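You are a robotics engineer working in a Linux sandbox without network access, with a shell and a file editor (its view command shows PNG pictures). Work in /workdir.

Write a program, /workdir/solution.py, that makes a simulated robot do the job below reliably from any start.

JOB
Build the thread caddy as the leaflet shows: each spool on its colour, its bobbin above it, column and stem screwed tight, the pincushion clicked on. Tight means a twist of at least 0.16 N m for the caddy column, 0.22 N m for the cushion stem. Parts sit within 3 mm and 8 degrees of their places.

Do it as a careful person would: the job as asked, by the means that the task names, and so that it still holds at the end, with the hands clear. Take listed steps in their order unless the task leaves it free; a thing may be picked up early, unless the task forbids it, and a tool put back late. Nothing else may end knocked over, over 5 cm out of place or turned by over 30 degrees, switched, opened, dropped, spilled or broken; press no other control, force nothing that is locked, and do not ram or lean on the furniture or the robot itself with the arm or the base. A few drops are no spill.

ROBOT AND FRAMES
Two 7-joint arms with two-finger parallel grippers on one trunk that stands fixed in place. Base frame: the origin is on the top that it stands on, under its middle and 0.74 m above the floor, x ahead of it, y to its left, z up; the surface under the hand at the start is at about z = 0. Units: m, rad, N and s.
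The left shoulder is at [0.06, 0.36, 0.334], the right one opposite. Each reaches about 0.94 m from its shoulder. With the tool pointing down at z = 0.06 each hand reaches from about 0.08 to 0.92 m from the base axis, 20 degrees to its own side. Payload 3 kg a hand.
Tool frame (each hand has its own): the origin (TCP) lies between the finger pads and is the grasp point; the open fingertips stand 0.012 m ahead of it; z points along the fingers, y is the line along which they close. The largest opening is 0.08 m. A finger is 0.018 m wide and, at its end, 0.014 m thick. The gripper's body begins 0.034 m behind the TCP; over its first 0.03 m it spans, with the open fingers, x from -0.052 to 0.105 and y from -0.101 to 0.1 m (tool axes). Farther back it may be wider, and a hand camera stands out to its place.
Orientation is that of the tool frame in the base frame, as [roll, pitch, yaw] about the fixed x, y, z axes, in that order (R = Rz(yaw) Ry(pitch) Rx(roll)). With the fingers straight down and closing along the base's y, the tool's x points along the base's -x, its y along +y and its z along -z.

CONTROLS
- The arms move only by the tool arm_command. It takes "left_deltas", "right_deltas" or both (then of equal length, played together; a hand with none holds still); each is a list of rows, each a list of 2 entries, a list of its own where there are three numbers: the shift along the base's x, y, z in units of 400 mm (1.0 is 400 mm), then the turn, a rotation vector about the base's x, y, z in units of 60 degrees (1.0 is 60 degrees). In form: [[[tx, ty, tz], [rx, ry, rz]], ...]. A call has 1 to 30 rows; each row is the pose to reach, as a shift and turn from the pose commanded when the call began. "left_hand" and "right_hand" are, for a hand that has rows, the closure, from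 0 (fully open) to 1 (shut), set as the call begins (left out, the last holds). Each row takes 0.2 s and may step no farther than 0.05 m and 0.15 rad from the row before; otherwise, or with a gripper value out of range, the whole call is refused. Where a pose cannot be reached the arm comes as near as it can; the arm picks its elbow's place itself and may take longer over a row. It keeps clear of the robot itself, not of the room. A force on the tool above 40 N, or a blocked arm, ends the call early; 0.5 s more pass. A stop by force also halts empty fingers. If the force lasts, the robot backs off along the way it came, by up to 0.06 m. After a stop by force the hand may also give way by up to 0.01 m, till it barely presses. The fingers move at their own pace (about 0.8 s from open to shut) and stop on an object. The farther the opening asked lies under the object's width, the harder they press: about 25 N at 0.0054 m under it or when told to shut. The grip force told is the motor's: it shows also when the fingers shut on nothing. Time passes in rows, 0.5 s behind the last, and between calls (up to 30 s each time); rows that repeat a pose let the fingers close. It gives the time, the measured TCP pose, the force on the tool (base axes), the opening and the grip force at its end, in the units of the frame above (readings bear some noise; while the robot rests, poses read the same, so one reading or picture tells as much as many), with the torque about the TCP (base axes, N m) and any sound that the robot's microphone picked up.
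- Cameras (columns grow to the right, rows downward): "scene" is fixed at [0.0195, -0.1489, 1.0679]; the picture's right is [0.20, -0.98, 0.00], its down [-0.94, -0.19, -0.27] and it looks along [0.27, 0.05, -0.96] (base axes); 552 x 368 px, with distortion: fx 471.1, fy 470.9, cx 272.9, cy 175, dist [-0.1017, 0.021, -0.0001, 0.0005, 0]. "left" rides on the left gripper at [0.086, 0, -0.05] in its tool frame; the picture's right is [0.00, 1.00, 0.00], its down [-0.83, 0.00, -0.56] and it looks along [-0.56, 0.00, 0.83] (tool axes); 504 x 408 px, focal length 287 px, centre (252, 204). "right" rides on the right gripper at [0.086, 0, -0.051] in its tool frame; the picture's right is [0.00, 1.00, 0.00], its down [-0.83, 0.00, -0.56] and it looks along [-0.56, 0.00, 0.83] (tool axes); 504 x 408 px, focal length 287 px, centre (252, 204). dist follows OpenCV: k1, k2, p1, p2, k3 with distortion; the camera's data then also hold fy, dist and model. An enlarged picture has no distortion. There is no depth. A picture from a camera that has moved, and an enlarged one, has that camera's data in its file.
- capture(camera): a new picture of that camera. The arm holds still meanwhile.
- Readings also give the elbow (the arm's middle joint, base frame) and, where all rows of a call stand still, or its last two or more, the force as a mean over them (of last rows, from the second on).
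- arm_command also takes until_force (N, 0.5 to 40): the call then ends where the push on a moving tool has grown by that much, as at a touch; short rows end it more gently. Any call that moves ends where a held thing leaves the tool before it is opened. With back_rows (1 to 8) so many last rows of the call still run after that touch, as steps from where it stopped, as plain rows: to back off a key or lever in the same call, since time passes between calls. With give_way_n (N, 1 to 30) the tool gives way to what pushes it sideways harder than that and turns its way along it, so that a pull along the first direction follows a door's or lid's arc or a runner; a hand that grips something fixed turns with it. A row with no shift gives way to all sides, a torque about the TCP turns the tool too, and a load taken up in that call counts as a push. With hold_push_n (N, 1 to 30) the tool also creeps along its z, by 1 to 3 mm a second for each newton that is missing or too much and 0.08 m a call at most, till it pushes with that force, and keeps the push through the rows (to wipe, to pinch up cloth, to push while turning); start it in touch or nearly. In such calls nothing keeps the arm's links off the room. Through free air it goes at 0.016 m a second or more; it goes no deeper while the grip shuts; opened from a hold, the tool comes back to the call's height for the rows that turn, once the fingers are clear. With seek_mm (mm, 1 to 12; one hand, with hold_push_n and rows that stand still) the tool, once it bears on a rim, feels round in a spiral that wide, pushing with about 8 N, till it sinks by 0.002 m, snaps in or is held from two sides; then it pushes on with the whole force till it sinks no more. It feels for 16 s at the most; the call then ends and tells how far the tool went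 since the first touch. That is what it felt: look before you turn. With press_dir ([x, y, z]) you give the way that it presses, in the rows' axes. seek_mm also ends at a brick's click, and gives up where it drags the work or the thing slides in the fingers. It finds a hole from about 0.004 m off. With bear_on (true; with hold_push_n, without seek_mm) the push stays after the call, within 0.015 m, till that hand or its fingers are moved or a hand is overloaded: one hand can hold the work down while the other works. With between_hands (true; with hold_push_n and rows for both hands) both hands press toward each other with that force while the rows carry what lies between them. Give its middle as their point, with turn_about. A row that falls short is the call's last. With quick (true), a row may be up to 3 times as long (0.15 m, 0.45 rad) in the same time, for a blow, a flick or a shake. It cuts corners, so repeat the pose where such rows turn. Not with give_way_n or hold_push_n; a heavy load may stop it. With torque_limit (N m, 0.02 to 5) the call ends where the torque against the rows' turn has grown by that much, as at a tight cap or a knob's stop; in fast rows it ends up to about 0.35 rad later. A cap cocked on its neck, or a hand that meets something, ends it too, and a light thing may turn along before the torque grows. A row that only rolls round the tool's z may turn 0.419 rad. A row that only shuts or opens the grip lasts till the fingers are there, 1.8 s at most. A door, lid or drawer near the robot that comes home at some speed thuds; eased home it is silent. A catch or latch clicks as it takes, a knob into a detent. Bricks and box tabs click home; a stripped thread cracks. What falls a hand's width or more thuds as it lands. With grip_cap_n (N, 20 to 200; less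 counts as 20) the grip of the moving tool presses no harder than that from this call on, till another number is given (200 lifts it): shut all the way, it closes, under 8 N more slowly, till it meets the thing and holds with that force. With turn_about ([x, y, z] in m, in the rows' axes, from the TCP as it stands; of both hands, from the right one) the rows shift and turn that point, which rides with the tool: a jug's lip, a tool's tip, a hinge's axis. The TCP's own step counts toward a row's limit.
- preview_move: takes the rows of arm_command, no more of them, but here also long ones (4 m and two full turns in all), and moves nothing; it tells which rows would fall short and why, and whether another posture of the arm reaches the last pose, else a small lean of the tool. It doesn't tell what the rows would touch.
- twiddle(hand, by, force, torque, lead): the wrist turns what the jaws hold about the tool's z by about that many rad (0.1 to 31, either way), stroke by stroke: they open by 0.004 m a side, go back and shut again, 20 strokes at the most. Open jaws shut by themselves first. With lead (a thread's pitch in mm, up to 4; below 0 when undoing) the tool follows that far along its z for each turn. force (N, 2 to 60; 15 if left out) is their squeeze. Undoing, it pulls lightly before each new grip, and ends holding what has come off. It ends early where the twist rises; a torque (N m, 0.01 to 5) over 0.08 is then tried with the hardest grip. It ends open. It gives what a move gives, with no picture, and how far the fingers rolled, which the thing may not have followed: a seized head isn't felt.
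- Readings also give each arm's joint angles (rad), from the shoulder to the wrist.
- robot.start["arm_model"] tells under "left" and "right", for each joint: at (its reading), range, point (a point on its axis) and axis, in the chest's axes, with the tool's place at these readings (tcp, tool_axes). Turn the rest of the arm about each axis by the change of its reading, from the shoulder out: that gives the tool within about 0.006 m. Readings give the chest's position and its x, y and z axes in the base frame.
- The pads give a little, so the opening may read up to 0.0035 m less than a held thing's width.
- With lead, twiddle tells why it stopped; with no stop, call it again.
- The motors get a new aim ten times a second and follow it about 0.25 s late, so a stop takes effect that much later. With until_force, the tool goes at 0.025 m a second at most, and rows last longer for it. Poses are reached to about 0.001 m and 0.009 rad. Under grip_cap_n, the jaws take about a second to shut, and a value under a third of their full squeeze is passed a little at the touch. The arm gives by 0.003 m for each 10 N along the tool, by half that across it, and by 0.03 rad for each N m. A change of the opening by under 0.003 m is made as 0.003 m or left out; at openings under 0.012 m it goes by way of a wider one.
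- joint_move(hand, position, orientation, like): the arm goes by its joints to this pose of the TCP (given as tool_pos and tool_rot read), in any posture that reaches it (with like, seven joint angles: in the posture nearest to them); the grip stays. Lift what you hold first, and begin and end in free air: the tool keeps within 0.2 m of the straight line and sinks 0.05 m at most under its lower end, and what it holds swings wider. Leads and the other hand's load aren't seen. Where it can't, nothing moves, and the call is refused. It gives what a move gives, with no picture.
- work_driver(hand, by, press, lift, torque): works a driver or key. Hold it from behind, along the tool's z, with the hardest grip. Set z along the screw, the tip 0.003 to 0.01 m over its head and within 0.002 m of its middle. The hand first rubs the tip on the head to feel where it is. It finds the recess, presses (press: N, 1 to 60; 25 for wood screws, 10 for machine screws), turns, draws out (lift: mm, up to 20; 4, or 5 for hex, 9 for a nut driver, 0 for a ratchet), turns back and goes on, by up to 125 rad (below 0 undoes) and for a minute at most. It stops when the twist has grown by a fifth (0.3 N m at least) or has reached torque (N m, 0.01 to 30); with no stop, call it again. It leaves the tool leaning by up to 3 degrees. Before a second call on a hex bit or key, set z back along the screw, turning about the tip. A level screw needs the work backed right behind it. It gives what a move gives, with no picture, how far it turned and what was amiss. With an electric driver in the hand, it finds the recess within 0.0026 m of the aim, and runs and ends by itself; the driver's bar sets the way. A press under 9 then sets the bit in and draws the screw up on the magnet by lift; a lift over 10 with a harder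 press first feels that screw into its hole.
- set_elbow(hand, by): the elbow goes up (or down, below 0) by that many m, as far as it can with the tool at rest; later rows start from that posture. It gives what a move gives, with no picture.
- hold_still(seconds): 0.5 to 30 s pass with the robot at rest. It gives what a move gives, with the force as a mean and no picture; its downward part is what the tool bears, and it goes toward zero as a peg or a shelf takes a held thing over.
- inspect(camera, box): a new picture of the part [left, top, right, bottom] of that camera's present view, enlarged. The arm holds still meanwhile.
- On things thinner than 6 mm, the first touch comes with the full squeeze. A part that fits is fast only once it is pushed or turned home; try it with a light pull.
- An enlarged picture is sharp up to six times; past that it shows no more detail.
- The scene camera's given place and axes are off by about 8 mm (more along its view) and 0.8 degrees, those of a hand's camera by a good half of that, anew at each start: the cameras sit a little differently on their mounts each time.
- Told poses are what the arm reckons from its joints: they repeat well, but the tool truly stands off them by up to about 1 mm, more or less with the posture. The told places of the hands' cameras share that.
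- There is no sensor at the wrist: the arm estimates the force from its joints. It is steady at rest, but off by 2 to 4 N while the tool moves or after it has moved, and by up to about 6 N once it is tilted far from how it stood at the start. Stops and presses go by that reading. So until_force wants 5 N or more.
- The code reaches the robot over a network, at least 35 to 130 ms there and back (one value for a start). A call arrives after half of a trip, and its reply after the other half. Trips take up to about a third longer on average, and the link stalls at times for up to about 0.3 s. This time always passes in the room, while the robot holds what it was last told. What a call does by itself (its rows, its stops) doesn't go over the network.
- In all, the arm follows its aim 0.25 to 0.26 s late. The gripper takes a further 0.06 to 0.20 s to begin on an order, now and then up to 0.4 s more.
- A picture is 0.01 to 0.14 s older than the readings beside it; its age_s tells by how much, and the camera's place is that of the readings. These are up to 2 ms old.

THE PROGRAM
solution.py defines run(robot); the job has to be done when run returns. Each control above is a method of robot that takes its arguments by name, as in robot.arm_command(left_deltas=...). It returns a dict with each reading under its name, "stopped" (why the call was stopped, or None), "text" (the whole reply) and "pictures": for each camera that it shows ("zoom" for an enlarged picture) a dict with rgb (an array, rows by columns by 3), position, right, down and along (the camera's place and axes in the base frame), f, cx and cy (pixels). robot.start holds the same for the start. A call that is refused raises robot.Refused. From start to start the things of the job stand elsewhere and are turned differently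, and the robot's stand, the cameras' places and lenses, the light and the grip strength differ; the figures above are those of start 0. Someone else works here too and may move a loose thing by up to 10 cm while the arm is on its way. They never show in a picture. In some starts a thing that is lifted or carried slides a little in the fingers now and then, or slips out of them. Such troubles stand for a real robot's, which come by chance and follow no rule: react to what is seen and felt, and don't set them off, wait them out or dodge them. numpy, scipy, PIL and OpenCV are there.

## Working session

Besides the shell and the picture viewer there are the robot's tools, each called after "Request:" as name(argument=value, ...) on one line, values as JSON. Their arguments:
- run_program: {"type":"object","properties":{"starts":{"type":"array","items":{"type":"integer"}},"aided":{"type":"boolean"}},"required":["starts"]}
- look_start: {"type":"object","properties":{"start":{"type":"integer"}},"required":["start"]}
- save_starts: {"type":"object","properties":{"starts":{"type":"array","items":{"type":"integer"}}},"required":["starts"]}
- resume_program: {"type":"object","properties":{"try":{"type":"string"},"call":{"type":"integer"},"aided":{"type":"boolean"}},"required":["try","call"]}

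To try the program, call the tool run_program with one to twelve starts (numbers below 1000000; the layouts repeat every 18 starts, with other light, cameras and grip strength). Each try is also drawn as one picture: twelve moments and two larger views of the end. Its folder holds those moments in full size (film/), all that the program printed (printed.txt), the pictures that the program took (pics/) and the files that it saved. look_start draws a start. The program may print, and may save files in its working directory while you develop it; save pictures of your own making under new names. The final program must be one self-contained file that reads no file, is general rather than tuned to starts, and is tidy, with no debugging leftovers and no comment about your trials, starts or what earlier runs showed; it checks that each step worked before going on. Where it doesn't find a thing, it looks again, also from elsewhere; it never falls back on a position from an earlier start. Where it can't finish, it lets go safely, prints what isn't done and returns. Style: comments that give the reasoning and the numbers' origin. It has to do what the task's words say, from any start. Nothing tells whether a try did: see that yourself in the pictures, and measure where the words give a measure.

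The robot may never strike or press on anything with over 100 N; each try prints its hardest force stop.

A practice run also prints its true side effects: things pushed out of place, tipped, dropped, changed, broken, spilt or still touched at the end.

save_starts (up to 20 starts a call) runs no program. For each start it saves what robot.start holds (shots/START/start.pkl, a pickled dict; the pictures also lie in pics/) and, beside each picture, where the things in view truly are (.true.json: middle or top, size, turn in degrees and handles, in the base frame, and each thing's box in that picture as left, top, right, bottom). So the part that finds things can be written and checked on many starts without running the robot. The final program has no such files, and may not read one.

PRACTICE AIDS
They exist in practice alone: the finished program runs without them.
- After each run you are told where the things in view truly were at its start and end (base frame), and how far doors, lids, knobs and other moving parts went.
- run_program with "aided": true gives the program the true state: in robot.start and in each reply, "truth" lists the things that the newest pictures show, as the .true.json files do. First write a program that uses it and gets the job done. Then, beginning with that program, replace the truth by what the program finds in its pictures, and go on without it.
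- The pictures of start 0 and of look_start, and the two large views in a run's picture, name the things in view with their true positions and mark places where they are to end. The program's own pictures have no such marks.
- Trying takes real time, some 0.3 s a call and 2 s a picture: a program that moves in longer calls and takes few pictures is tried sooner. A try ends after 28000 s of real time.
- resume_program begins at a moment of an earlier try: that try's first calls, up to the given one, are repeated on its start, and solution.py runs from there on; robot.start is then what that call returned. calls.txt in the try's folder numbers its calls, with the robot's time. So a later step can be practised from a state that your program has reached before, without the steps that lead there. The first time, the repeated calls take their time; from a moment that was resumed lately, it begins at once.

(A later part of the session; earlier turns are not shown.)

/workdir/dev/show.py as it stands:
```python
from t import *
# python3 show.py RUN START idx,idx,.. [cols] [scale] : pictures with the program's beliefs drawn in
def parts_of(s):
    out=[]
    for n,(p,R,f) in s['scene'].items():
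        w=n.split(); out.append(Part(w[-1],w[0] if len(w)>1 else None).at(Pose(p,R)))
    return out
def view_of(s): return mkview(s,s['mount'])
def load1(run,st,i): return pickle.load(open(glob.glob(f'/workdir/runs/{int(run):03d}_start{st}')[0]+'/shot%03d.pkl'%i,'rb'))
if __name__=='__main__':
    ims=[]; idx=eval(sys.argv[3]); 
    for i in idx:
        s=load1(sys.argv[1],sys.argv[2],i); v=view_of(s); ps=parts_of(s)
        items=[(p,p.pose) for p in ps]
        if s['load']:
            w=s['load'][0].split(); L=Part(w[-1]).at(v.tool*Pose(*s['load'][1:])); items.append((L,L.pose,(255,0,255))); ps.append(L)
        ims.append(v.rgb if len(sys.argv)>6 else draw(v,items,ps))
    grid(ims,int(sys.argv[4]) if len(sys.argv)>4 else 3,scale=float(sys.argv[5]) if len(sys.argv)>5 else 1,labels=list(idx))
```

Request:
run_program(starts=[100,101,102,103,104,105,106,107,108,109,110,111])

```text
start 100: the program ran to its end; ended at 1509 s after 862 calls; force stops 0; side effects: none; picture: runs/038_start100/film.png
truly, at the start (base frame, m): caddy tier middle [0.366, -0.09, 0.043], turned -93.0 degrees; silk spool middle [0.256, 0.037, 0.029], turned -74.0 degrees; silk bobbin middle [0.223, 0.462, 0.01], turned 134.0 degrees; silk spool middle [0.425, 0.392, 0.029], turned -93.0 degrees; silk bobbin middle [0.239, -0.011, 0.01], turned -165.0 degrees; silk spool middle [0.357, 0.549, 0.029], turned -93.0 degrees; silk bobbin middle [0.129, -0.18, 0.006], turned 40.0 degrees; silk spool middle [0.35, 0.393, 0.029], turned -93.0 degrees; silk bobbin middle [0.273, -0.045, 0.01], turned -94.0 degrees; silk spool middle [0.342, 0.033, 0.029], turned -93.0 degrees; silk bobbin middle [0.287, 0.561, 0.01], turned -47.0 degrees; silk spool middle [0.353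, 0.471, 0.029], turned -93.0 degrees; silk bobbin middle [0.222, -0.073, 0.01], turned -93.0 degrees; silk spool middle [0.301, 0.484, 0.029], turned 88.0 degrees; silk bobbin middle [0.296, 0.387, 0.01], turned -48.0 degrees; silk spool middle [0.299, 0.428, 0.029], turned -93.0 degrees
truly, at the end (base frame, m): caddy tier middle [0.281, 0.214, 0.149], turned -92.0 degrees; silk spool middle [0.228, 0.216, 0.047], turned 25.0 degrees; silk bobbin middle [0.228, 0.216, 0.078], turned -139.0 degrees; silk spool middle [0.262, 0.165, 0.047], turned -65.0 degrees; silk bobbin middle [0.262, 0.164, 0.078], turned 163.0 degrees; silk spool middle [0.322, 0.18, 0.047], turned 167.0 degrees; silk spool middle [0.325, 0.243, 0.047], turned -55.0 degrees; silk bobbin middle [0.325, 0.243, 0.078], turned -11.0 degrees; silk spool middle [0.267, 0.265, 0.047], turned -164.0 degrees; silk bobbin middle [0.267, 0.265, 0.078], turned 179.0 degrees; silk spool middle [0.237, 0.216, 0.145], turned 151.0 degrees; silk bobbin middle [0.237, 0.216, 0.176], turned 75.0 degrees; silk spool middle [0.303, 0.174, 0.145], turned 9.0 degrees; silk bobbin middle [0.303, 0.173, 0.176], turned -159.0 degrees; silk spool middle [0.305, 0.252, 0.145], turned 37.0 degrees; silk bobbin middle [0.305, 0.252, 0.176], turned -56.0 degrees
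green bobbin: the green bobbin is not where it was
The caddy is built.

start 101: the program ran to its end; ended at 1473 s after 824 calls; force stops 0; side effects: none; picture: runs/038_start101/film.png
truly, at the start (base frame, m): caddy tier middle [0.391, -0.142, 0.043], turned -84.0 degrees; silk spool middle [0.297, -0.13, 0.029], turned -87.0 degrees; silk bobbin middle [0.198, 0.371, 0.01], turned 51.0 degrees; silk spool middle [0.401, 0.332, 0.029], turned -88.0 degrees; silk bobbin middle [0.234, -0.123, 0.01], turned 133.0 degrees; silk spool middle [0.321, 0.482, 0.029], turned -88.0 degrees; silk bobbin middle [0.096, -0.181, 0.006], turned 52.0 degrees; silk spool middle [0.326, 0.326, 0.029], turned -88.0 degrees; silk bobbin middle [0.21, -0.028, 0.01], turned 155.0 degrees; silk spool middle [0.348, -0.024, 0.029], turned -84.0 degrees; silk bobbin middle [0.247, 0.495, 0.01], turned 47.0 degrees; silk spool middle [0.323, 0.404, 0.029], turned -88.0 degrees; silk bobbin middle [0.3, -0.057, 0.01], turned 145.0 degrees; silk spool middle [0.27, 0.453, 0.029], turned -88.0 degrees; silk bobbin middle [0.226, 0.321, 0.01], turned -88.0 degrees; silk spool middle [0.273, 0.358, 0.029], turned -88.0 degrees
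truly, at the end (base frame, m): caddy tier middle [0.272, 0.142, 0.149], turned -91.0 degrees; silk spool middle [0.219, 0.141, 0.047], turned 97.0 degrees; silk bobbin middle [0.219, 0.141, 0.078], turned -119.0 degrees; silk spool middle [0.257, 0.091, 0.047], turned 165.0 degrees; silk bobbin middle [0.257, 0.091, 0.078], turned 53.0 degrees; silk spool middle [0.315, 0.113, 0.047], turned -164.0 degrees; silk bobbin middle [0.316, 0.112, 0.078], turned -15.0 degrees; silk spool middle [0.314, 0.175, 0.047], turned 143.0 degrees; silk bobbin middle [0.314, 0.175, 0.078], turned 17.0 degrees; silk spool middle [0.254, 0.192, 0.047], turned -161.0 degrees; silk bobbin middle [0.254, 0.192, 0.078], turned -131.0 degrees; silk spool middle [0.228, 0.143, 0.145], turned -56.0 degrees; silk bobbin middle [0.227, 0.143, 0.176], turned -120.0 degrees; silk spool middle [0.294, 0.103, 0.145], turned -178.0 degrees; silk bobbin middle [0.294, 0.103, 0.176], turned -160.0 degrees; silk spool middle [0.295, 0.181, 0.145], turned 122.0 degrees
orange bobbin: the orange bobbin is not where it was
The caddy is built.

start 102: the program ran to its end; ended at 1261 s after 713 calls; force stops 0; side effects: none; picture: runs/038_start102/film.png
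truly, at the start (base frame, m): caddy tier middle [0.369, -0.217, 0.043], turned -96.0 degrees; silk spool middle [0.291, -0.089, 0.029], turned -96.0 degrees; silk bobbin middle [0.282, 0.329, 0.01], turned -96.0 degrees; silk spool middle [0.451, 0.262, 0.029], turned -96.0 degrees; silk bobbin middle [0.275, -0.192, 0.01], turned 1.0 degrees; silk spool middle [0.392, 0.422, 0.029], turned -96.0 degrees; silk bobbin middle [0.136, -0.201, 0.006], turned -77.0 degrees; silk spool middle [0.377, 0.267, 0.029], turned -96.0 degrees; silk bobbin middle [0.227, -0.104, 0.01], turned -1.0 degrees; silk spool middle [0.351, -0.093, 0.029], turned -96.0 degrees; silk bobbin middle [0.293, 0.436, 0.01], turned -96.0 degrees; silk spool middle [0.384, 0.344, 0.029], turned -96.0 degrees; silk bobbin middle [0.224, -0.148, 0.01], turned 66.0 degrees; silk spool middle [0.34, 0.366, 0.029], turned -117.0 degrees; silk bobbin middle [0.313, 0.255, 0.01], turned 46.0 degrees; silk spool middle [0.25, 0.274, 0.029], turned -51.0 degrees
truly, at the end (base frame, m): caddy tier middle [0.3, 0.091, 0.149], turned -101.0 degrees; silk spool middle [0.246, 0.096, 0.047], turned 39.0 degrees; silk bobbin middle [0.247, 0.096, 0.078], turned -153.0 degrees; silk spool middle [0.278, 0.043, 0.047], turned 128.0 degrees; silk spool middle [0.339, 0.055, 0.047], turned 147.0 degrees; silk spool middle [0.345, 0.117, 0.047], turned -132.0 degrees; silk bobbin middle [0.345, 0.117, 0.078], turned -85.0 degrees; silk spool middle [0.288, 0.143, 0.047], turned -172.0 degrees; silk bobbin middle [0.288, 0.143, 0.078], turned 118.0 degrees; silk spool middle [0.256, 0.1, 0.145], turned 74.0 degrees; silk bobbin middle [0.256, 0.1, 0.176], turned 64.0 degrees; silk spool middle [0.313, 0.048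, 0.145], turned -158.0 degrees; silk bobbin middle [0.314, 0.049, 0.176], turned -114.0 degrees; silk spool middle [0.33, 0.124, 0.145], turned -172.0 degrees; silk bobbin middle [0.329, 0.125, 0.176], turned -39.0 degrees; caddy column middle [0.299, 0.091, 0.083], turned -33.0 degrees
The caddy is built.

start 103: the program ran to its end; ended at 1320 s after 745 calls; force stops 0; side effects: none; picture: runs/038_start103/film.png
truly, at the start (base frame, m): caddy tier middle [0.385, -0.3, 0.043], turned -90.0 degrees; silk spool middle [0.285, -0.277, 0.029], turned -107.0 degrees; silk bobbin middle [0.285, 0.167, 0.01], turned -6.0 degrees; silk spool middle [0.424, 0.185, 0.029], turned -90.0 degrees; silk bobbin middle [0.241, -0.234, 0.01], turned -90.0 degrees; silk spool middle [0.35, 0.339, 0.029], turned -90.0 degrees; silk bobbin middle [0.218, -0.356, 0.01], turned 55.0 degrees; silk spool middle [0.349, 0.183, 0.029], turned -90.0 degrees; silk bobbin middle [0.254, -0.199, 0.01], turned -12.0 degrees; silk spool middle [0.356, -0.177, 0.029], turned -90.0 degrees; silk bobbin middle [0.25, 0.343, 0.01], turned -90.0 degrees; silk spool middle [0.349, 0.261, 0.029], turned -90.0 degrees; silk bobbin middle [0.29, -0.167, 0.01], turned 96.0 degrees; silk spool middle [0.298, 0.311, 0.029], turned -90.0 degrees; silk bobbin middle [0.249, 0.181, 0.01], turned -90.0 degrees; silk spool middle [0.297, 0.216, 0.029], turned -90.0 degrees
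truly, at the end (base frame, m): caddy tier middle [0.287, 0.001, 0.149], turned -92.0 degrees; silk spool middle [0.234, 0.001, 0.047], turned -148.0 degrees; silk bobbin middle [0.235, 0.002, 0.078], turned 96.0 degrees; silk spool middle [0.271, -0.049, 0.047], turned 161.0 degrees; silk spool middle [0.33, -0.03, 0.047], turned -162.0 degrees; silk spool middle [0.331, 0.032, 0.047], turned 141.0 degrees; silk bobbin middle [0.331, 0.032, 0.078], turned 117.0 degrees; silk spool middle [0.272, 0.052, 0.047], turned -103.0 degrees; silk bobbin middle [0.272, 0.052, 0.078], turned -142.0 degrees; silk spool middle [0.243, 0.002, 0.145], turned 54.0 degrees; silk bobbin middle [0.243, 0.002, 0.176], turned 4.0 degrees; silk spool middle [0.308, -0.039, 0.145], turned 45.0 degrees; silk bobbin middle [0.308, -0.039, 0.176], turned 76.0 degrees; silk spool middle [0.311, 0.039, 0.145], turned 91.0 degrees; silk bobbin middle [0.312, 0.039, 0.176], turned 36.0 degrees; caddy column middle [0.288, 0.001, 0.083], turned 122.0 degrees
tier: the tier is not where it was
The caddy is built.

start 104: the program ran to its end; ended at 1241 s after 691 calls; force stops 0; side effects: none; picture: runs/038_start104/film.png
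truly, at the start (base frame, m): caddy tier middle [0.402, -0.239, 0.043], turned -93.0 degrees; silk spool middle [0.288, -0.131, 0.029], turned 157.0 degrees; silk bobbin middle [0.265, 0.305, 0.01], turned -28.0 degrees; silk spool middle [0.466, 0.244, 0.029], turned -94.0 degrees; silk bobbin middle [0.24, -0.181, 0.01], turned -53.0 degrees; silk spool middle [0.402, 0.402, 0.029], turned -94.0 degrees; silk spool middle [0.391, 0.246, 0.029], turned -94.0 degrees; silk bobbin middle [0.246, -0.092, 0.01], turned -75.0 degrees; silk spool middle [0.378, -0.116, 0.029], turned -93.0 degrees; silk bobbin middle [0.341, 0.325, 0.01], turned 114.0 degrees; silk spool middle [0.396, 0.324, 0.029], turned -94.0 degrees; silk bobbin middle [0.297, -0.199, 0.01], turned -133.0 degrees; silk spool middle [0.283, 0.409, 0.029], turned -131.0 degrees; silk bobbin middle [0.291, 0.251, 0.01], turned -94.0 degrees; silk spool middle [0.342, 0.282, 0.029], turned -94.0 degrees; silk bobbin middle [0.294, 0.359, 0.01], turned -94.0 degrees
truly, at the end (base frame, m): caddy tier middle [0.319, 0.068, 0.149], turned -98.0 degrees; silk spool middle [0.267, 0.076, 0.047], turned -89.0 degrees; silk bobbin middle [0.266, 0.076, 0.078], turned 166.0 degrees; silk spool middle [0.296, 0.021, 0.047], turned 147.0 degrees; silk spool middle [0.357, 0.033, 0.047], turned 170.0 degrees; silk spool middle [0.366, 0.095, 0.047], turned 138.0 degrees; silk bobbin middle [0.365, 0.094, 0.078], turned -63.0 degrees; silk spool middle [0.309, 0.121, 0.047], turned -168.0 degrees; silk bobbin middle [0.309, 0.121, 0.078], turned 107.0 degrees; silk spool middle [0.274, 0.075, 0.145], turned 56.0 degrees; silk bobbin middle [0.275, 0.075, 0.176], turned 57.0 degrees; silk spool middle [0.336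, 0.027, 0.145], turned -159.0 degrees; silk bobbin middle [0.336, 0.027, 0.176], turned 158.0 degrees; silk spool middle [0.346, 0.104, 0.145], turned 87.0 degrees; silk bobbin middle [0.346, 0.104, 0.176], turned -41.0 degrees; caddy column middle [0.319, 0.069, 0.083], turned 11.0 degrees
The caddy is built.

start 105: the program ran to its end; ended at 1301 s after 720 calls; force stops 0; side effects: none; picture: runs/038_start105/film.png
truly, at the start (base frame, m): caddy tier middle [0.414, -0.145, 0.043], turned -89.0 degrees; silk spool middle [0.309, -0.036, 0.029], turned 165.0 degrees; silk bobbin middle [0.294, 0.397, 0.01], turned -62.0 degrees; silk spool middle [0.485, 0.306, 0.029], turned -100.0 degrees; silk bobbin middle [0.286, -0.088, 0.01], turned 45.0 degrees; silk spool middle [0.439, 0.47, 0.029], turned -100.0 degrees; silk bobbin middle [0.131, -0.16, 0.006], turned 141.0 degrees; silk spool middle [0.411, 0.317, 0.029], turned -100.0 degrees; silk bobbin middle [0.267, -0.026, 0.01], turned -89.0 degrees; silk spool middle [0.382, -0.024, 0.029], turned -89.0 degrees; silk bobbin middle [0.34, 0.479, 0.01], turned 87.0 degrees; silk spool middle [0.425, 0.393, 0.029], turned -100.0 degrees; silk bobbin middle [0.25, -0.134, 0.01], turned 165.0 degrees; silk spool middle [0.368, 0.42, 0.029], turned 170.0 degrees; silk bobbin middle [0.363, 0.311, 0.01], turned -33.0 degrees; silk spool middle [0.365, 0.359, 0.029], turned -100.0 degrees
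truly, at the end (base frame, m): caddy tier middle [0.33, 0.143, 0.149], turned -94.0 degrees; silk bobbin middle [0.277, 0.149, 0.078], turned 135.0 degrees; silk spool middle [0.306, 0.095, 0.047], turned 153.0 degrees; silk spool middle [0.368, 0.107, 0.047], turned -39.0 degrees; silk spool middle [0.376, 0.169, 0.047], turned 135.0 degrees; silk bobbin middle [0.376, 0.169, 0.078], turned -27.0 degrees; silk bobbin middle [0.319, 0.196, 0.078], turned 81.0 degrees; silk spool middle [0.284, 0.146, 0.145], turned -124.0 degrees; silk bobbin middle [0.285, 0.146, 0.176], turned 162.0 degrees; silk spool middle [0.35, 0.103, 0.145], turned 95.0 degrees; silk bobbin middle [0.35, 0.103, 0.176], turned -168.0 degrees; silk spool middle [0.355, 0.18, 0.145], turned 82.0 degrees; silk bobbin middle [0.355, 0.179, 0.176], turned -35.0 degrees; caddy column middle [0.329, 0.143, 0.083], turned 26.0 degrees; cushion stem middle [0.329, 0.143, 0.179], turned 7.0 degrees; pincushion middle [0.329, 0.143, 0.231], turned -166.0 degrees
The caddy is built.

start 106: the program ran to its end; ended at 1612 s after 908 calls; force stops 0; side effects: none; picture: runs/038_start106/film.png
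truly, at the start (base frame, m): caddy tier middle [0.403, -0.107, 0.043], turned -93.0 degrees; silk spool middle [0.33, 0.013, 0.029], turned 177.0 degrees; silk bobbin middle [0.271, 0.429, 0.01], turned -97.0 degrees; silk spool middle [0.461, 0.376, 0.029], turned -93.0 degrees; silk bobbin middle [0.269, 0.021, 0.01], turned -51.0 degrees; silk spool middle [0.394, 0.532, 0.029], turned -93.0 degrees; silk spool middle [0.386, 0.376, 0.029], turned -93.0 degrees; silk bobbin middle [0.307, -0.036, 0.01], turned 114.0 degrees; silk spool middle [0.379, 0.016, 0.029], turned -93.0 degrees; silk bobbin middle [0.27, 0.536, 0.01], turned 107.0 degrees; silk spool middle [0.39, 0.454, 0.029], turned -93.0 degrees; silk bobbin middle [0.302, -0.093, 0.01], turned 50.0 degrees; silk spool middle [0.341, 0.46, 0.029], turned 14.0 degrees; silk bobbin middle [0.27, 0.391, 0.01], turned 36.0 degrees; silk spool middle [0.339, 0.389, 0.029], turned -94.0 degrees; silk bobbin middle [0.287, 0.487, 0.01], turned -93.0 degrees
truly, at the end (base frame, m): caddy tier middle [0.318, 0.197, 0.149], turned -91.0 degrees; silk spool middle [0.265, 0.199, 0.047], turned -47.0 degrees; silk bobbin middle [0.265, 0.2, 0.078], turned 173.0 degrees; silk spool middle [0.299, 0.148, 0.047], turned -70.0 degrees; silk bobbin middle [0.299, 0.147, 0.078], turned 7.0 degrees; silk spool middle [0.359, 0.164, 0.047], turned 143.0 degrees; silk spool middle [0.362, 0.226, 0.047], turned -64.0 degrees; silk spool middle [0.304, 0.248, 0.047], turned -115.0 degrees; silk bobbin middle [0.304, 0.248, 0.078], turned 32.0 degrees; silk spool middle [0.273, 0.198, 0.145], turned -31.0 degrees; silk bobbin middle [0.273, 0.198, 0.176], turned 179.0 degrees; silk spool middle [0.34, 0.158, 0.145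], turned 12.0 degrees; silk bobbin middle [0.34, 0.158, 0.176], turned -63.0 degrees; silk spool middle [0.341, 0.235, 0.145], turned 1.0 degrees; silk bobbin middle [0.341, 0.236, 0.176], turned -58.0 degrees; caddy column middle [0.318, 0.197, 0.083], turned -144.0 degrees
column: the left arm was stopped: stopped in row 4 (left hand): the held thing left the tool; the commanded pose is now the measured one
The caddy is built.

start 107: the program ran to its end; ended at 1215 s after 723 calls; force stops 0; side effects: none; picture: runs/038_start107/film.png
truly, at the start (base frame, m): caddy tier middle [0.447, -0.271, 0.043], turned -83.0 degrees; silk spool middle [0.344, -0.163, 0.029], turned -83.0 degrees; silk bobbin middle [0.267, 0.255, 0.01], turned 99.0 degrees; silk spool middle [0.426, 0.214, 0.029], turned -85.0 degrees; silk bobbin middle [0.296, -0.224, 0.01], turned -83.0 degrees; silk spool middle [0.339, 0.36, 0.029], turned -85.0 degrees; silk bobbin middle [0.294, -0.403, 0.006], turned -127.0 degrees; silk spool middle [0.351, 0.205, 0.029], turned -85.0 degrees; silk bobbin middle [0.342, -0.223, 0.01], turned -37.0 degrees; silk spool middle [0.403, -0.154, 0.029], turned -83.0 degrees; silk bobbin middle [0.239, 0.356, 0.01], turned -85.0 degrees; silk spool middle [0.345, 0.282, 0.029], turned -85.0 degrees; silk bobbin middle [0.302, -0.279, 0.01], turned -83.0 degrees; silk spool middle [0.294, 0.306, 0.029], turned 57.0 degrees; silk bobbin middle [0.242, 0.185, 0.01], turned 6.0 degrees; silk spool middle [0.305, 0.195, 0.029], turned 121.0 degrees
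truly, at the end (base frame, m): caddy tier middle [0.312, 0.014, 0.149], turned -83.0 degrees; silk spool middle [0.258, 0.009, 0.047], turned 105.0 degrees; silk bobbin middle [0.259, 0.008, 0.078], turned -115.0 degrees; silk spool middle [0.351, 0.05, 0.047], turned -99.0 degrees; silk bobbin middle [0.35, 0.05, 0.078], turned -31.0 degrees; silk spool middle [0.29, 0.063, 0.047], turned -155.0 degrees; silk bobbin middle [0.29, 0.063, 0.078], turned -100.0 degrees; silk spool middle [0.267, 0.009, 0.145], turned 60.0 degrees; silk bobbin middle [0.267, 0.009, 0.176], turned -107.0 degrees; silk spool middle [0.339, -0.022, 0.145], turned -145.0 degrees; silk bobbin middle [0.339, -0.021, 0.176], turned -129.0 degrees; silk spool middle [0.329, 0.056, 0.145], turned -142.0 degrees; silk bobbin middle [0.329, 0.056, 0.176], turned -17.0 degrees; caddy column middle [0.312, 0.015, 0.083], turned -127.0 degrees; cushion stem middle [0.312, 0.015, 0.179], turned 87.0 degrees; pincushion middle [0.312, 0.015, 0.231], turned -58.0 degrees
pink spool: the pink spool is not where it was
The caddy is built.

start 108: the program ran to its end; ended at 1422 s after 807 calls; force stops 0; side effects: none; picture: runs/038_start108/film.png
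truly, at the start (base frame, m): caddy tier middle [0.383, -0.416, 0.043], turned -85.0 degrees; silk spool middle [0.283, -0.304, 0.029], turned -85.0 degrees; silk spool middle [0.369, 0.035, 0.029], turned -91.0 degrees; silk bobbin middle [0.281, -0.356, 0.01], turned 88.0 degrees; silk spool middle [0.296, 0.189, 0.029], turned -91.0 degrees; silk bobbin middle [0.101, -0.47, 0.006], turned -116.0 degrees; silk spool middle [0.294, 0.033, 0.029], turned -91.0 degrees; silk bobbin middle [0.234, -0.372, 0.01], turned 5.0 degrees; silk spool middle [0.343, -0.297, 0.029], turned -85.0 degrees; silk bobbin middle [0.196, 0.194, 0.01], turned -91.0 degrees; silk spool middle [0.295, 0.111, 0.029], turned -91.0 degrees; silk bobbin middle [0.292, -0.413, 0.01], turned 23.0 degrees; silk spool middle [0.25, 0.184, 0.029], turned -117.0 degrees; silk bobbin middle [0.194, 0.032, 0.01], turned -91.0 degrees; silk spool middle [0.247, 0.085, 0.029], turned -75.0 degrees; silk bobbin middle [0.19, 0.14, 0.01], turned -91.0 degrees
truly, at the end (base frame, m): caddy tier middle [0.257, -0.126, 0.149], turned -84.0 degrees; silk spool middle [0.205, -0.13, 0.047], turned 50.0 degrees; silk bobbin middle [0.205, -0.13, 0.078], turned -159.0 degrees; silk spool middle [0.246, -0.178, 0.047], turned 124.0 degrees; silk bobbin middle [0.246, -0.177, 0.078], turned -32.0 degrees; silk spool middle [0.303, -0.153, 0.047], turned -157.0 degrees; silk bobbin middle [0.303, -0.153, 0.078], turned -41.0 degrees; silk spool middle [0.298, -0.09, 0.047], turned 155.0 degrees; silk spool middle [0.237, -0.077, 0.047], turned -101.0 degrees; silk spool middle [0.213, -0.13, 0.145], turned 111.0 degrees; silk bobbin middle [0.213, -0.13, 0.176], turned 127.0 degrees; silk spool middle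 [0.284, -0.162, 0.145], turned -153.0 degrees; silk bobbin middle [0.284, -0.162, 0.176], turned -98.0 degrees; silk spool middle [0.275, -0.084, 0.145], turned -50.0 degrees; silk bobbin middle [0.276, -0.085, 0.176], turned -24.0 degrees; caddy column middle [0.258, -0.126, 0.083], turned 165.0 degrees
The caddy is built.

start 109: the program ran to its end; ended at 1349 s after 746 calls; force stops 0; side effects: none; picture: runs/038_start109/film.png
truly, at the start (base frame, m): caddy tier middle [0.386, -0.202, 0.043], turned -94.0 degrees; silk spool middle [0.305, -0.076, 0.029], turned -94.0 degrees; silk bobbin middle [0.341, 0.274, 0.01], turned -30.0 degrees; silk spool middle [0.457, 0.278, 0.029], turned -94.0 degrees; silk bobbin middle [0.26, -0.099, 0.01], turned 75.0 degrees; silk spool middle [0.394, 0.437, 0.029], turned -94.0 degrees; silk spool middle [0.382, 0.281, 0.029], turned -94.0 degrees; silk bobbin middle [0.296, -0.155, 0.01], turned -38.0 degrees; silk spool middle [0.365, -0.079, 0.029], turned -94.0 degrees; silk bobbin middle [0.295, 0.448, 0.01], turned -94.0 degrees; silk spool middle [0.388, 0.359, 0.029], turned -94.0 degrees; silk bobbin middle [0.236, -0.16, 0.01], turned 12.0 degrees; silk spool middle [0.34, 0.413, 0.029], turned -94.0 degrees; silk bobbin middle [0.261, 0.355, 0.01], turned 132.0 degrees; silk spool middle [0.333, 0.318, 0.029], turned -94.0 degrees; silk bobbin middle [0.286, 0.395, 0.01], turned -94.0 degrees
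truly, at the end (base frame, m): caddy tier middle [0.309, 0.104, 0.149], turned -97.0 degrees; silk spool middle [0.257, 0.109, 0.047], turned 40.0 degrees; silk bobbin middle [0.256, 0.109, 0.078], turned 77.0 degrees; silk spool middle [0.289, 0.055, 0.047], turned 159.0 degrees; silk spool middle [0.349, 0.07, 0.047], turned -179.0 degrees; silk spool middle [0.354, 0.132, 0.047], turned 141.0 degrees; silk bobbin middle [0.354, 0.132, 0.078], turned 17.0 degrees; silk spool middle [0.296, 0.156, 0.047], turned -170.0 degrees; silk bobbin middle [0.297, 0.156, 0.078], turned -117.0 degrees; silk spool middle [0.265, 0.11, 0.145], turned -127.0 degrees; silk bobbin middle [0.265, 0.109, 0.176], turned 23.0 degrees; silk spool middle [0.327, 0.063, 0.145], turned -49.0 degrees; silk bobbin middle [0.327, 0.063, 0.176], turned 24.0 degrees; silk spool middle [0.337, 0.14, 0.145], turned 88.0 degrees; silk bobbin middle [0.336, 0.14, 0.176], turned 118.0 degrees; caddy column middle [0.309, 0.104, 0.083], turned -11.0 degrees
yellow bobbin: the yellow bobbin is not where it was
The caddy is built.

start 110: the program ran to its end; ended at 1569 s after 859 calls; force stops 0; side effects: none; picture: runs/038_start110/film.png
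truly, at the start (base frame, m): caddy tier middle [0.446, -0.255, 0.043], turned -79.0 degrees; silk spool middle [0.346, -0.155, 0.029], turned 44.0 degrees; silk bobbin middle [0.262, 0.251, 0.01], turned -89.0 degrees; silk spool middle [0.438, 0.204, 0.029], turned -89.0 degrees; silk bobbin middle [0.337, -0.225, 0.01], turned 94.0 degrees; silk spool middle [0.36, 0.356, 0.029], turned -89.0 degrees; silk bobbin middle [0.181, -0.345, 0.006], turned 160.0 degrees; silk spool middle [0.363, 0.2, 0.029], turned -89.0 degrees; silk bobbin middle [0.281, -0.162, 0.01], turned -79.0 degrees; silk spool middle [0.394, -0.141, 0.029], turned -79.0 degrees; silk bobbin middle [0.249, 0.361, 0.01], turned -122.0 degrees; silk spool middle [0.362, 0.278, 0.029], turned -89.0 degrees; silk bobbin middle [0.323, -0.272, 0.01], turned -166.0 degrees; silk spool middle [0.309, 0.327, 0.029], turned -89.0 degrees; silk bobbin middle [0.263, 0.212, 0.01], turned 120.0 degrees; silk spool middle [0.31, 0.232, 0.029], turned -89.0 degrees
truly, at the end (base frame, m): caddy tier middle [0.314, 0.021, 0.149], turned -95.0 degrees; silk spool middle [0.261, 0.026, 0.047], turned 155.0 degrees; silk bobbin middle [0.262, 0.025, 0.078], turned -127.0 degrees; silk spool middle [0.293, -0.028, 0.047], turned 164.0 degrees; silk bobbin middle [0.294, -0.028, 0.078], turned 69.0 degrees; silk spool middle [0.359, 0.048, 0.047], turned 138.0 degrees; silk spool middle [0.301, 0.072, 0.047], turned -160.0 degrees; silk bobbin middle [0.302, 0.073, 0.078], turned -60.0 degrees; silk spool middle [0.27, 0.025, 0.145], turned 41.0 degrees; silk bobbin middle [0.269, 0.025, 0.176], turned 26.0 degrees; silk spool middle [0.333, -0.02, 0.145], turned 45.0 degrees; silk bobbin middle [0.333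, -0.02, 0.176], turned -130.0 degrees; silk spool middle [0.34, 0.057, 0.145], turned 90.0 degrees; silk bobbin middle [0.34, 0.057, 0.176], turned -35.0 degrees; caddy column middle [0.314, 0.021, 0.083], turned -22.0 degrees; cushion stem middle [0.314, 0.021, 0.179], turned 135.0 degrees
red spool: the left arm was stopped: stopped in row 4 (left hand): the held thing left the tool; the commanded pose is now the measured one
red spool: the red spool has been moved
yellow bobbin: the left arm would fall short
yellow bobbin: the left arm would fall short
The caddy is built.

start 111: the program ran to its end; ended at 1360 s after 778 calls; force stops 0; side effects: none; picture: runs/038_start111/film.png
truly, at the start (base frame, m): caddy tier middle [0.361, -0.217, 0.043], turned -97.0 degrees; silk spool middle [0.287, -0.087, 0.029], turned -97.0 degrees; silk bobbin middle [0.33, 0.33, 0.01], turned 86.0 degrees; silk spool middle [0.455, 0.26, 0.029], turned -97.0 degrees; silk bobbin middle [0.256, -0.172, 0.01], turned -179.0 degrees; silk spool middle [0.399, 0.421, 0.029], turned -97.0 degrees; silk bobbin middle [0.157, -0.222, 0.006], turned 26.0 degrees; silk spool middle [0.38, 0.266, 0.029], turned -97.0 degrees; silk bobbin middle [0.246, -0.067, 0.01], turned -75.0 degrees; silk spool middle [0.346, -0.093, 0.029], turned -97.0 degrees; silk bobbin middle [0.3, 0.437, 0.01], turned -97.0 degrees; silk spool middle [0.389, 0.343, 0.029], turned -97.0 degrees; silk bobbin middle [0.208, -0.15, 0.01], turned -86.0 degrees; silk spool middle [0.344, 0.399, 0.029], turned -97.0 degrees; silk bobbin middle [0.288, 0.289, 0.01], turned -83.0 degrees; silk spool middle [0.336, 0.289, 0.029], turned 76.0 degrees
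truly, at the end (base frame, m): caddy tier middle [0.299, 0.093, 0.149], turned -102.0 degrees; silk spool middle [0.247, 0.103, 0.047], turned 31.0 degrees; silk bobbin middle [0.247, 0.103, 0.078], turned 83.0 degrees; silk spool middle [0.273, 0.047, 0.047], turned 151.0 degrees; silk spool middle [0.334, 0.054, 0.047], turned 133.0 degrees; silk spool middle [0.347, 0.114, 0.047], turned 132.0 degrees; silk bobbin middle [0.347, 0.115, 0.078], turned 53.0 degrees; silk spool middle [0.293, 0.145, 0.047], turned -164.0 degrees; silk bobbin middle [0.293, 0.145, 0.078], turned 133.0 degrees; silk spool middle [0.255, 0.103, 0.145], turned -128.0 degrees; silk bobbin middle [0.255, 0.103, 0.176], turned -87.0 degrees; silk spool middle [0.312, 0.05, 0.145], turned -130.0 degrees; silk bobbin middle [0.313, 0.05, 0.176], turned -147.0 degrees; silk spool middle [0.33, 0.126, 0.145], turned -57.0 degrees; silk bobbin middle [0.329, 0.126, 0.176], turned -41.0 degrees; caddy column middle [0.299, 0.093, 0.083], turned 85.0 degrees
teal bobbin: the teal bobbin is not where it was
The caddy is built.
```

```bash
cd /workdir; ls runs/038_start102; cat runs/038_start102/printed.txt | cut -c1-300; ls runs/038_start102/pics | tail -12; cat dev/y3.py
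```

```text
calls.txt
film
film.png
pics
printed.txt
solution.py
The caddy is built.
728_zoom.json
728_zoom.png
731_zoom.json
731_zoom.png
738_zoom.json
738_zoom.png
743_zoom.json
743_zoom.png
746_zoom.json
746_zoom.png
747_zoom.json
747_zoom.png
from show import *
run=int(sys.argv[1])
for d in sorted(glob.glob(f'../runs/{run:03d}_start*')):
    seq={}
    for f in sorted(glob.glob(d+'/shot*.pkl')):
        s=pickle.load(open(f,'rb'))
        for t in s['truth'] or []:
            n=t.get('name') or t.get('what')
            if n in('caddy foot','caddy tier','caddy column'):
                v=t.get('turn',t.get('turned',t.get('yaw')))
                if not seq.get(n) or seq[n][-1][1]!=v: seq.setdefault(n,[]).append((int(f[-7:-4]),v))
    print(d[-2:],seq)
print(s['truth'][0])
```

View /workdir/runs/038_start102/film.png

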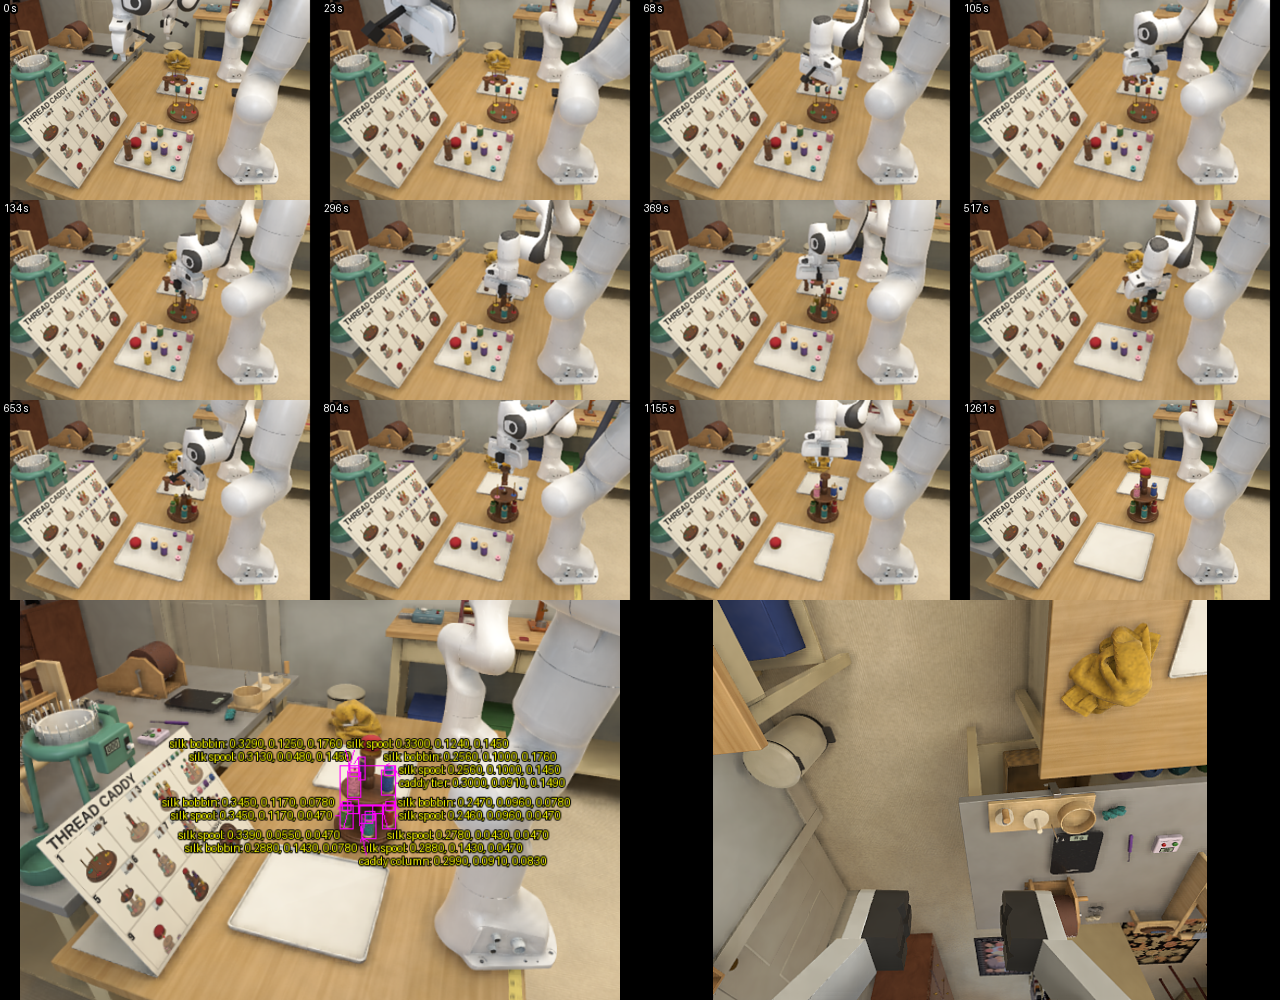

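```bash
cd /workdir/dev; cat > e38.py <<'E'
import numpy as np
# true end places (mm): lower spools r,o,y,g,t (None if unlisted), upper b,pu,pi ; tier turn
D={100:([(228,216),(262,165),(322,180),(325,243),(267,265)],[(237,216),(303,174),(305,252)],-92),
101:([(219,141),(257,91),(315,113),(314,175),(254,192)],[(228,143),(294,103),(295,181)],-91),
102:([(246,96),(278,43),(339,55),(345,117),(288,143)],[(256,100),(313,48),(330,124)],-101),
103:([(234,1),(271,-49),(330,-30),(331,32),(272,52)],[(243,2),(308,-39),(311,39)],-92),
104:([(267,76),(296,21),(357,33),(366,95),(309,121)],[(274,75),(336,27),(346,104)],-98),
105:([(277,149),(306,95),(368,107),(376,169),(319,196)],[(284,146),(350,103),(355,180)],-94),
106:([(265,199),(299,148),(359,164),(362,226),(304,248)],[(273,198),(340,158),(341,235)],-91),
107:([(258,9),None,None,(351,50),(290,63)],[(267,9),(339,-22),(329,56)],-83),
108:([(205,-130),(246,-178),(303,-153),(298,-90),(237,-77)],[(213,-130),(284,-162),(275,-84)],-84),
109:([(257,109),(289,55),(349,70),(354,132),(296,156)],[(265,110),(327,63),(337,140)],-97),
110:([(261,26),(293,-28),None,(359,48),(301,72)],[(270,25),(333,-20),(340,57)],-95),
111:([(247,103),(273,47),(334,54),(347,114),(293,145)],[(255,103),(312,50),(330,126)],-102)}
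def ev(D):
  for k,(lo,up,t) in D.items():
    m=[53*np.exp(1j*(np.pi+2*np.pi*i/5)) for i,p in enumerate(lo) if p]; z=[complex(*p) for p in lo if p]
    a=np.angle(np.vdot(m-np.mean(m),z-np.mean(z))); c=np.mean(z)-np.exp(1j*a)*np.mean(m)
    el=np.abs(np.array(z)-c-np.exp(1j*a)*np.array(m)).max()
    mu=45*np.exp(1j*(np.pi+2*np.pi*np.arange(3)/3)); zu=np.array([complex(*p) for p in up])
    print(k,'base %.1f tier-base %+.1f | lower err %.1f upper err vs tier %.1f vs base %.1f'%(np.degrees(a),t+90-np.degrees(a),el,np.abs(zu-c-mu*np.exp(1j*np.radians(t+90))).max(),np.abs(zu-c-mu*np.exp(1j*a)).max()))
if __name__=='__main__': ev(D)
E
python3 e38.py; ls ../start0/pics
```

```text
100 base -2.9 tier-base +0.9 | lower err 0.7 upper err vs tier 1.3 vs base 1.7
101 base 1.7 tier-base -2.7 | lower err 0.7 upper err vs tier 1.2 vs base 2.3
102 base -5.9 tier-base -5.1 | lower err 0.7 upper err vs tier 1.5 vs base 5.5
103 base -0.4 tier-base -1.6 | lower err 0.8 upper err vs tier 0.9 vs base 2.1
104 base -7.4 tier-base -0.6 | lower err 0.6 upper err vs tier 1.0 vs base 1.0
105 base -7.1 tier-base +3.1 | lower err 0.8 upper err vs tier 1.1 vs base 3.5
106 base -2.7 tier-base +1.7 | lower err 0.6 upper err vs tier 0.6 vs base 1.8
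107 base 5.7 tier-base +1.3 | lower err 0.5 upper err vs tier 0.9 vs base 1.5
108 base 5.1 tier-base +0.9 | lower err 0.8 upper err vs tier 1.2 vs base 1.9
109 base -4.4 tier-base -2.6 | lower err 1.0 upper err vs tier 1.0 vs base 3.0
110 base -5.0 tier-base -0.0 | lower err 0.7 upper err vs tier 1.3 vs base 1.4
111 base -11.6 tier-base -0.4 | lower err 0.8 upper err vs tier 1.1 vs base 1.3
000_left.json
000_left.png
000_right.json
000_right.png
000_scene.json
000_scene.png
```

View /workdir/start0/pics/000_scene.png

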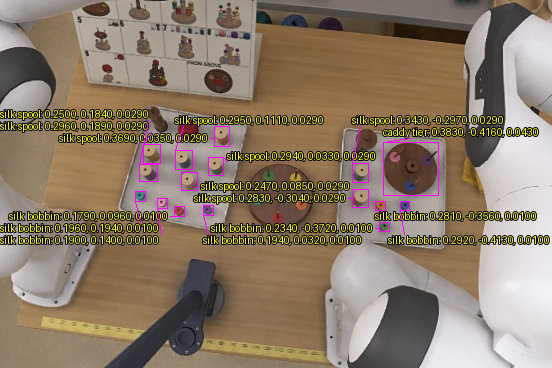

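```bash
cd /workdir; for s in 038_start102 038_start105 037_start84 038_start109; do echo $s; grep -B2 twiddle runs/$s/calls.txt | tr '\n' ';'; echo; done; grep -A30 "====  stem" runs/037_start84/log.txt | cut -c1-260 | tail -12; sed -n '/====  stem/,/====  pink spool/p' runs/037_start84/log.txt | tail -16 | cut -c1-330;  sed -n '/====  column/,/====  teal spool/p' runs/037_start84/log.txt | tail -16 | cut -c1-330; ls dev | tr '\n' ' '
```

```text
038_start102
75 131.9 s arm_command;76 134.5 s arm_command;77 200.4 s twiddle;78 237.1 s twiddle;79 250.0 s twiddle;--;471 814.0 s arm_command;472 816.6 s arm_command;473 885.7 s twiddle;474 923.9 s twiddle;475 937.4 s twiddle;
038_start105
95 165.2 s arm_command;96 167.8 s arm_command;97 232.8 s twiddle;98 280.0 s twiddle;99 293.4 s twiddle;--;472 826.7 s arm_command;473 829.3 s arm_command;474 895.2 s twiddle;475 932.6 s twiddle;476 945.2 s twiddle;
037_start84
75 131.6 s arm_command;76 134.2 s arm_command;77 194.8 s twiddle;78 242.9 s twiddle;79 255.8 s twiddle;--;527 948.3 s arm_command;528 951.0 s arm_command;529 1016.6 s twiddle;530 1053.0 s twiddle;531 1066.5 s twiddle;
038_start109
75 133.2 s arm_command;76 135.8 s arm_command;77 197.3 s twiddle;78 245.8 s twiddle;79 258.9 s twiddle;--;507 888.3 s arm_command;508 890.9 s arm_command;509 956.8 s twiddle;510 1006.2 s twiddle;511 1019.3 s twiddle;
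  shot 101 f 287
  c460 t830 l joint  -> [418.4  68.8 355.3] gap 14.5 F[-2.8  2.4  1.1] g0  
  c461 t832 l joint  -> [419.7  -0.  369.5] gap 14.5 F[-1.1  1.   0.7] g0  
  shot 102 f 287
  c463 t834 l joint  -> [470.  218.1 379.5] gap 14.5 F[-0.4  1.7  2.3] g0  
  c464 t836 l joint  -> [419.4 399.8 369.6] gap 14.5 F[-2.5  1.5  0.4] g0  
  shot 103 f 287
  c466 t838 l joint  -> [449.6 546.4 508.5] gap 14.5 F[-1.3  2.3  3.8] g0  
  c467 t840 l joint  -> [382.8 724.9 596.1] gap 14.5 F[-0.2  0.9  0.8] g0  
  c468 t842 l joint  -> [245.9 791.  712.8] gap 14.5 F[-2.1  3.1 -0.7] g0  
  c469 t844 r joint  -> [ 450.5 -568.4  562.7] gap 57.8 F[-0.2 -0.7  0.3] g0  
  c470 t846 r joint  -> [ 399.4 -299.8  360.2] gap 57.8 F[0.1 1.6 0.1] g0  
  c524 t944 r arm_c  -> [298.7  90.3 244. ] gap 57.8 F[ 0.5 -0.1  1.8] g0  
  c525 t945 r arm_c  -> [299.2  90.8 243.5] gap 57.8 F[0.2 0.3 1.4] g0  
  c526 t947 r arm_c {'until_force': 7} -> [300.1  90.7 218.9] gap 57.8 F[0.2 0.1 0.9] g0  
  FEEL left -0.1
  c527 t948 r arm_c {'right_hand': 1.0} -> [299.8  90.9 218.5] gap 46.5 F[ 0.6 -0.1  1. ] g24  
  c528 t951 r arm_c {'hold_push_n': 6} -> [299.9  91.1 218.4] gap 46.5 F[-0.2 -1.1  7.3] g25  
  c529 t1017 r twidd {'by': 30, 'force': 20, 'torque': 0.28, 'lead': 1.25} -> [299.1  91.  213.6] gap 70.5 F[-0.7 -1.8  0. ] g0  
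     TEXT fingers rolled: 19.897 strokes: 7
  c530 t1053 r twidd {'by': 30, 'force': 20, 'torque': 0.28, 'lead': 1.25} -> [299.9  91.2 212.8] gap 70.0 F[ 0.3 -0.3  1.3] g0  the twist at the wrist rose to the torque asked for
     TEXT fingers rolled: 5.445 strokes: 4
  c531 t1066 r twidd {'by': 1, 'force': 20, 'torque': 0.32, 'lead': 1.25} -> [300.   91.5 212.4] gap 70.9 F[-2.4 -0.4 -0.1] g0  the twist at the wrist rose to the torque asked for
     TEXT fingers rolled: 0.035 strokes: 2
  c532 t1068 r arm_c {'right_hand': 0.275} -> [300.   91.5 212.4] gap 58.0 F[-2.5 -0.2 -0.2] g0  
  c533 t1069 r arm_c  -> [299.7  91.5 252.7] gap 58.0 F[-0.5  0.1  0.3] g0  
  c534 t1069 r arm_c  -> [299.6  91.4 269. ] gap 58.0 F[ 1.  -0.5 -0.5] g0  
====  pink spool
  c71 t128 l arm_c  -> [299.   91.  147.5] gap 28.8 F[-3.4  1.9  0.6] g25  
  c73 t129 l arm_c  -> [299.4  90.5 125.2] gap 28.8 F[-1.7  2.1 -0.8] g25  
  c74 t130 l arm_c {'until_force': 7} -> [298.9  91.6 117.6] gap 28.7 F[-2.4  2.   0.9] g25  stopped in row 6 (left hand): the force on the tool changed by as much as was asked; the commanded pose now lies on the row's line, as far along as th
  c75 t132 l arm_c {'until_force': 7} -> [298.9  91.6 117.6] gap 28.7 F[-2.3  1.7  1.3] g24  stopped in row 2 (left hand): the force on the tool changed by as much as was asked; the commanded pose now lies on the row's line, as far along as th
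  FEEL left 1.7
  c76 t134 l arm_c {'hold_push_n': 6} -> [299.   91.5 117.6] gap 28.7 F[-5.   4.4  5. ] g25  
  c77 t195 l twidd {'by': 30, 'force': 20, 'torque': 0.2, 'lead': 1.25} -> [299.2  91.3 113.3] gap 45.0 F[-1.1  0.5  0.6] g0  
     TEXT fingers rolled: 15.708 strokes: 6
  c78 t243 l twidd {'by': 30, 'force': 20, 'torque': 0.2, 'lead': 1.25} -> [299.4  91.4 110.9] gap 45.0 F[-3.8  0.1  0.8] g0  the twist at the wrist rose to the torque asked for
     TEXT fingers rolled: 8.587 strokes: 5
  c79 t256 l twidd {'by': 1, 'force': 60, 'torque': 0.32, 'lead': 1.25} -> [299.6  91.4 110.7] gap 44.9 F[-1.5  2.  -0.6] g0  the twist at the wrist rose to the torque asked for
     TEXT fingers rolled: 0.035 strokes: 2
  c80 t257 l arm_c {'left_hand': 0.48750000000000004} -> [299.6  91.4 110.6] gap 40.9 F[-1.5  2.  -0.6] g0  
  c81 t258 l arm_c  -> [299.3  91.6 150.8] gap 40.9 F[-0.4  3.  -0.3] g0  
  c82 t260 l arm_c  -> [299.5  91.4 237.8] gap 40.9 F[-0.8  1.6 -1. ] g0  
====  teal spool
a1.py a2.py a3.py a4.py c1.py c2.py c3.py c4.py c5.py c6.py c7.py dims.py e1.py e10.py e11.py e12.py e13.py e14.py e15.py e16.py e2.py e20.py e3.py e30.py e31.py e32.py e33.py e38.py e4.py e5.py e6.py e7.py e8.py e9.py ed.py f1.py f2.py f3.py f4.py f5.py f6.py f7.py f8.py f9.py g1.py g10.py g11.py g12.py g13.py g14.py g15.py g16.py g17.py g18.py g19.py g2.py g20.py g21.py g22.py g23.py g24.py g3.py g4.py g5.py g6.py g7.py g8.py g9.py h0.py h1.py h2.py h3.py h4.py h5.py k0.py m1.py m2.py m3.py m4.py m5.py m6.py meas.py meas2.py meas3.py mk.sh o2.py o3.py orc.py p1.py p2.py p3.py p4.py p5.py p6.py p7.py pf.py prof.py r1.py s1.py s10.py s10b.py s11.py s12.py s13.py s14.py s15.py s16.py s17.py s18.py s19.py s2.py s20.py s3.py s4.py s5.py s6.py s7.py s8.py s9.py show.py sm.py t.py t1.py trace.py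 v.py x30.py xlib.py y1.py y2.py y3.py y4.py 
```

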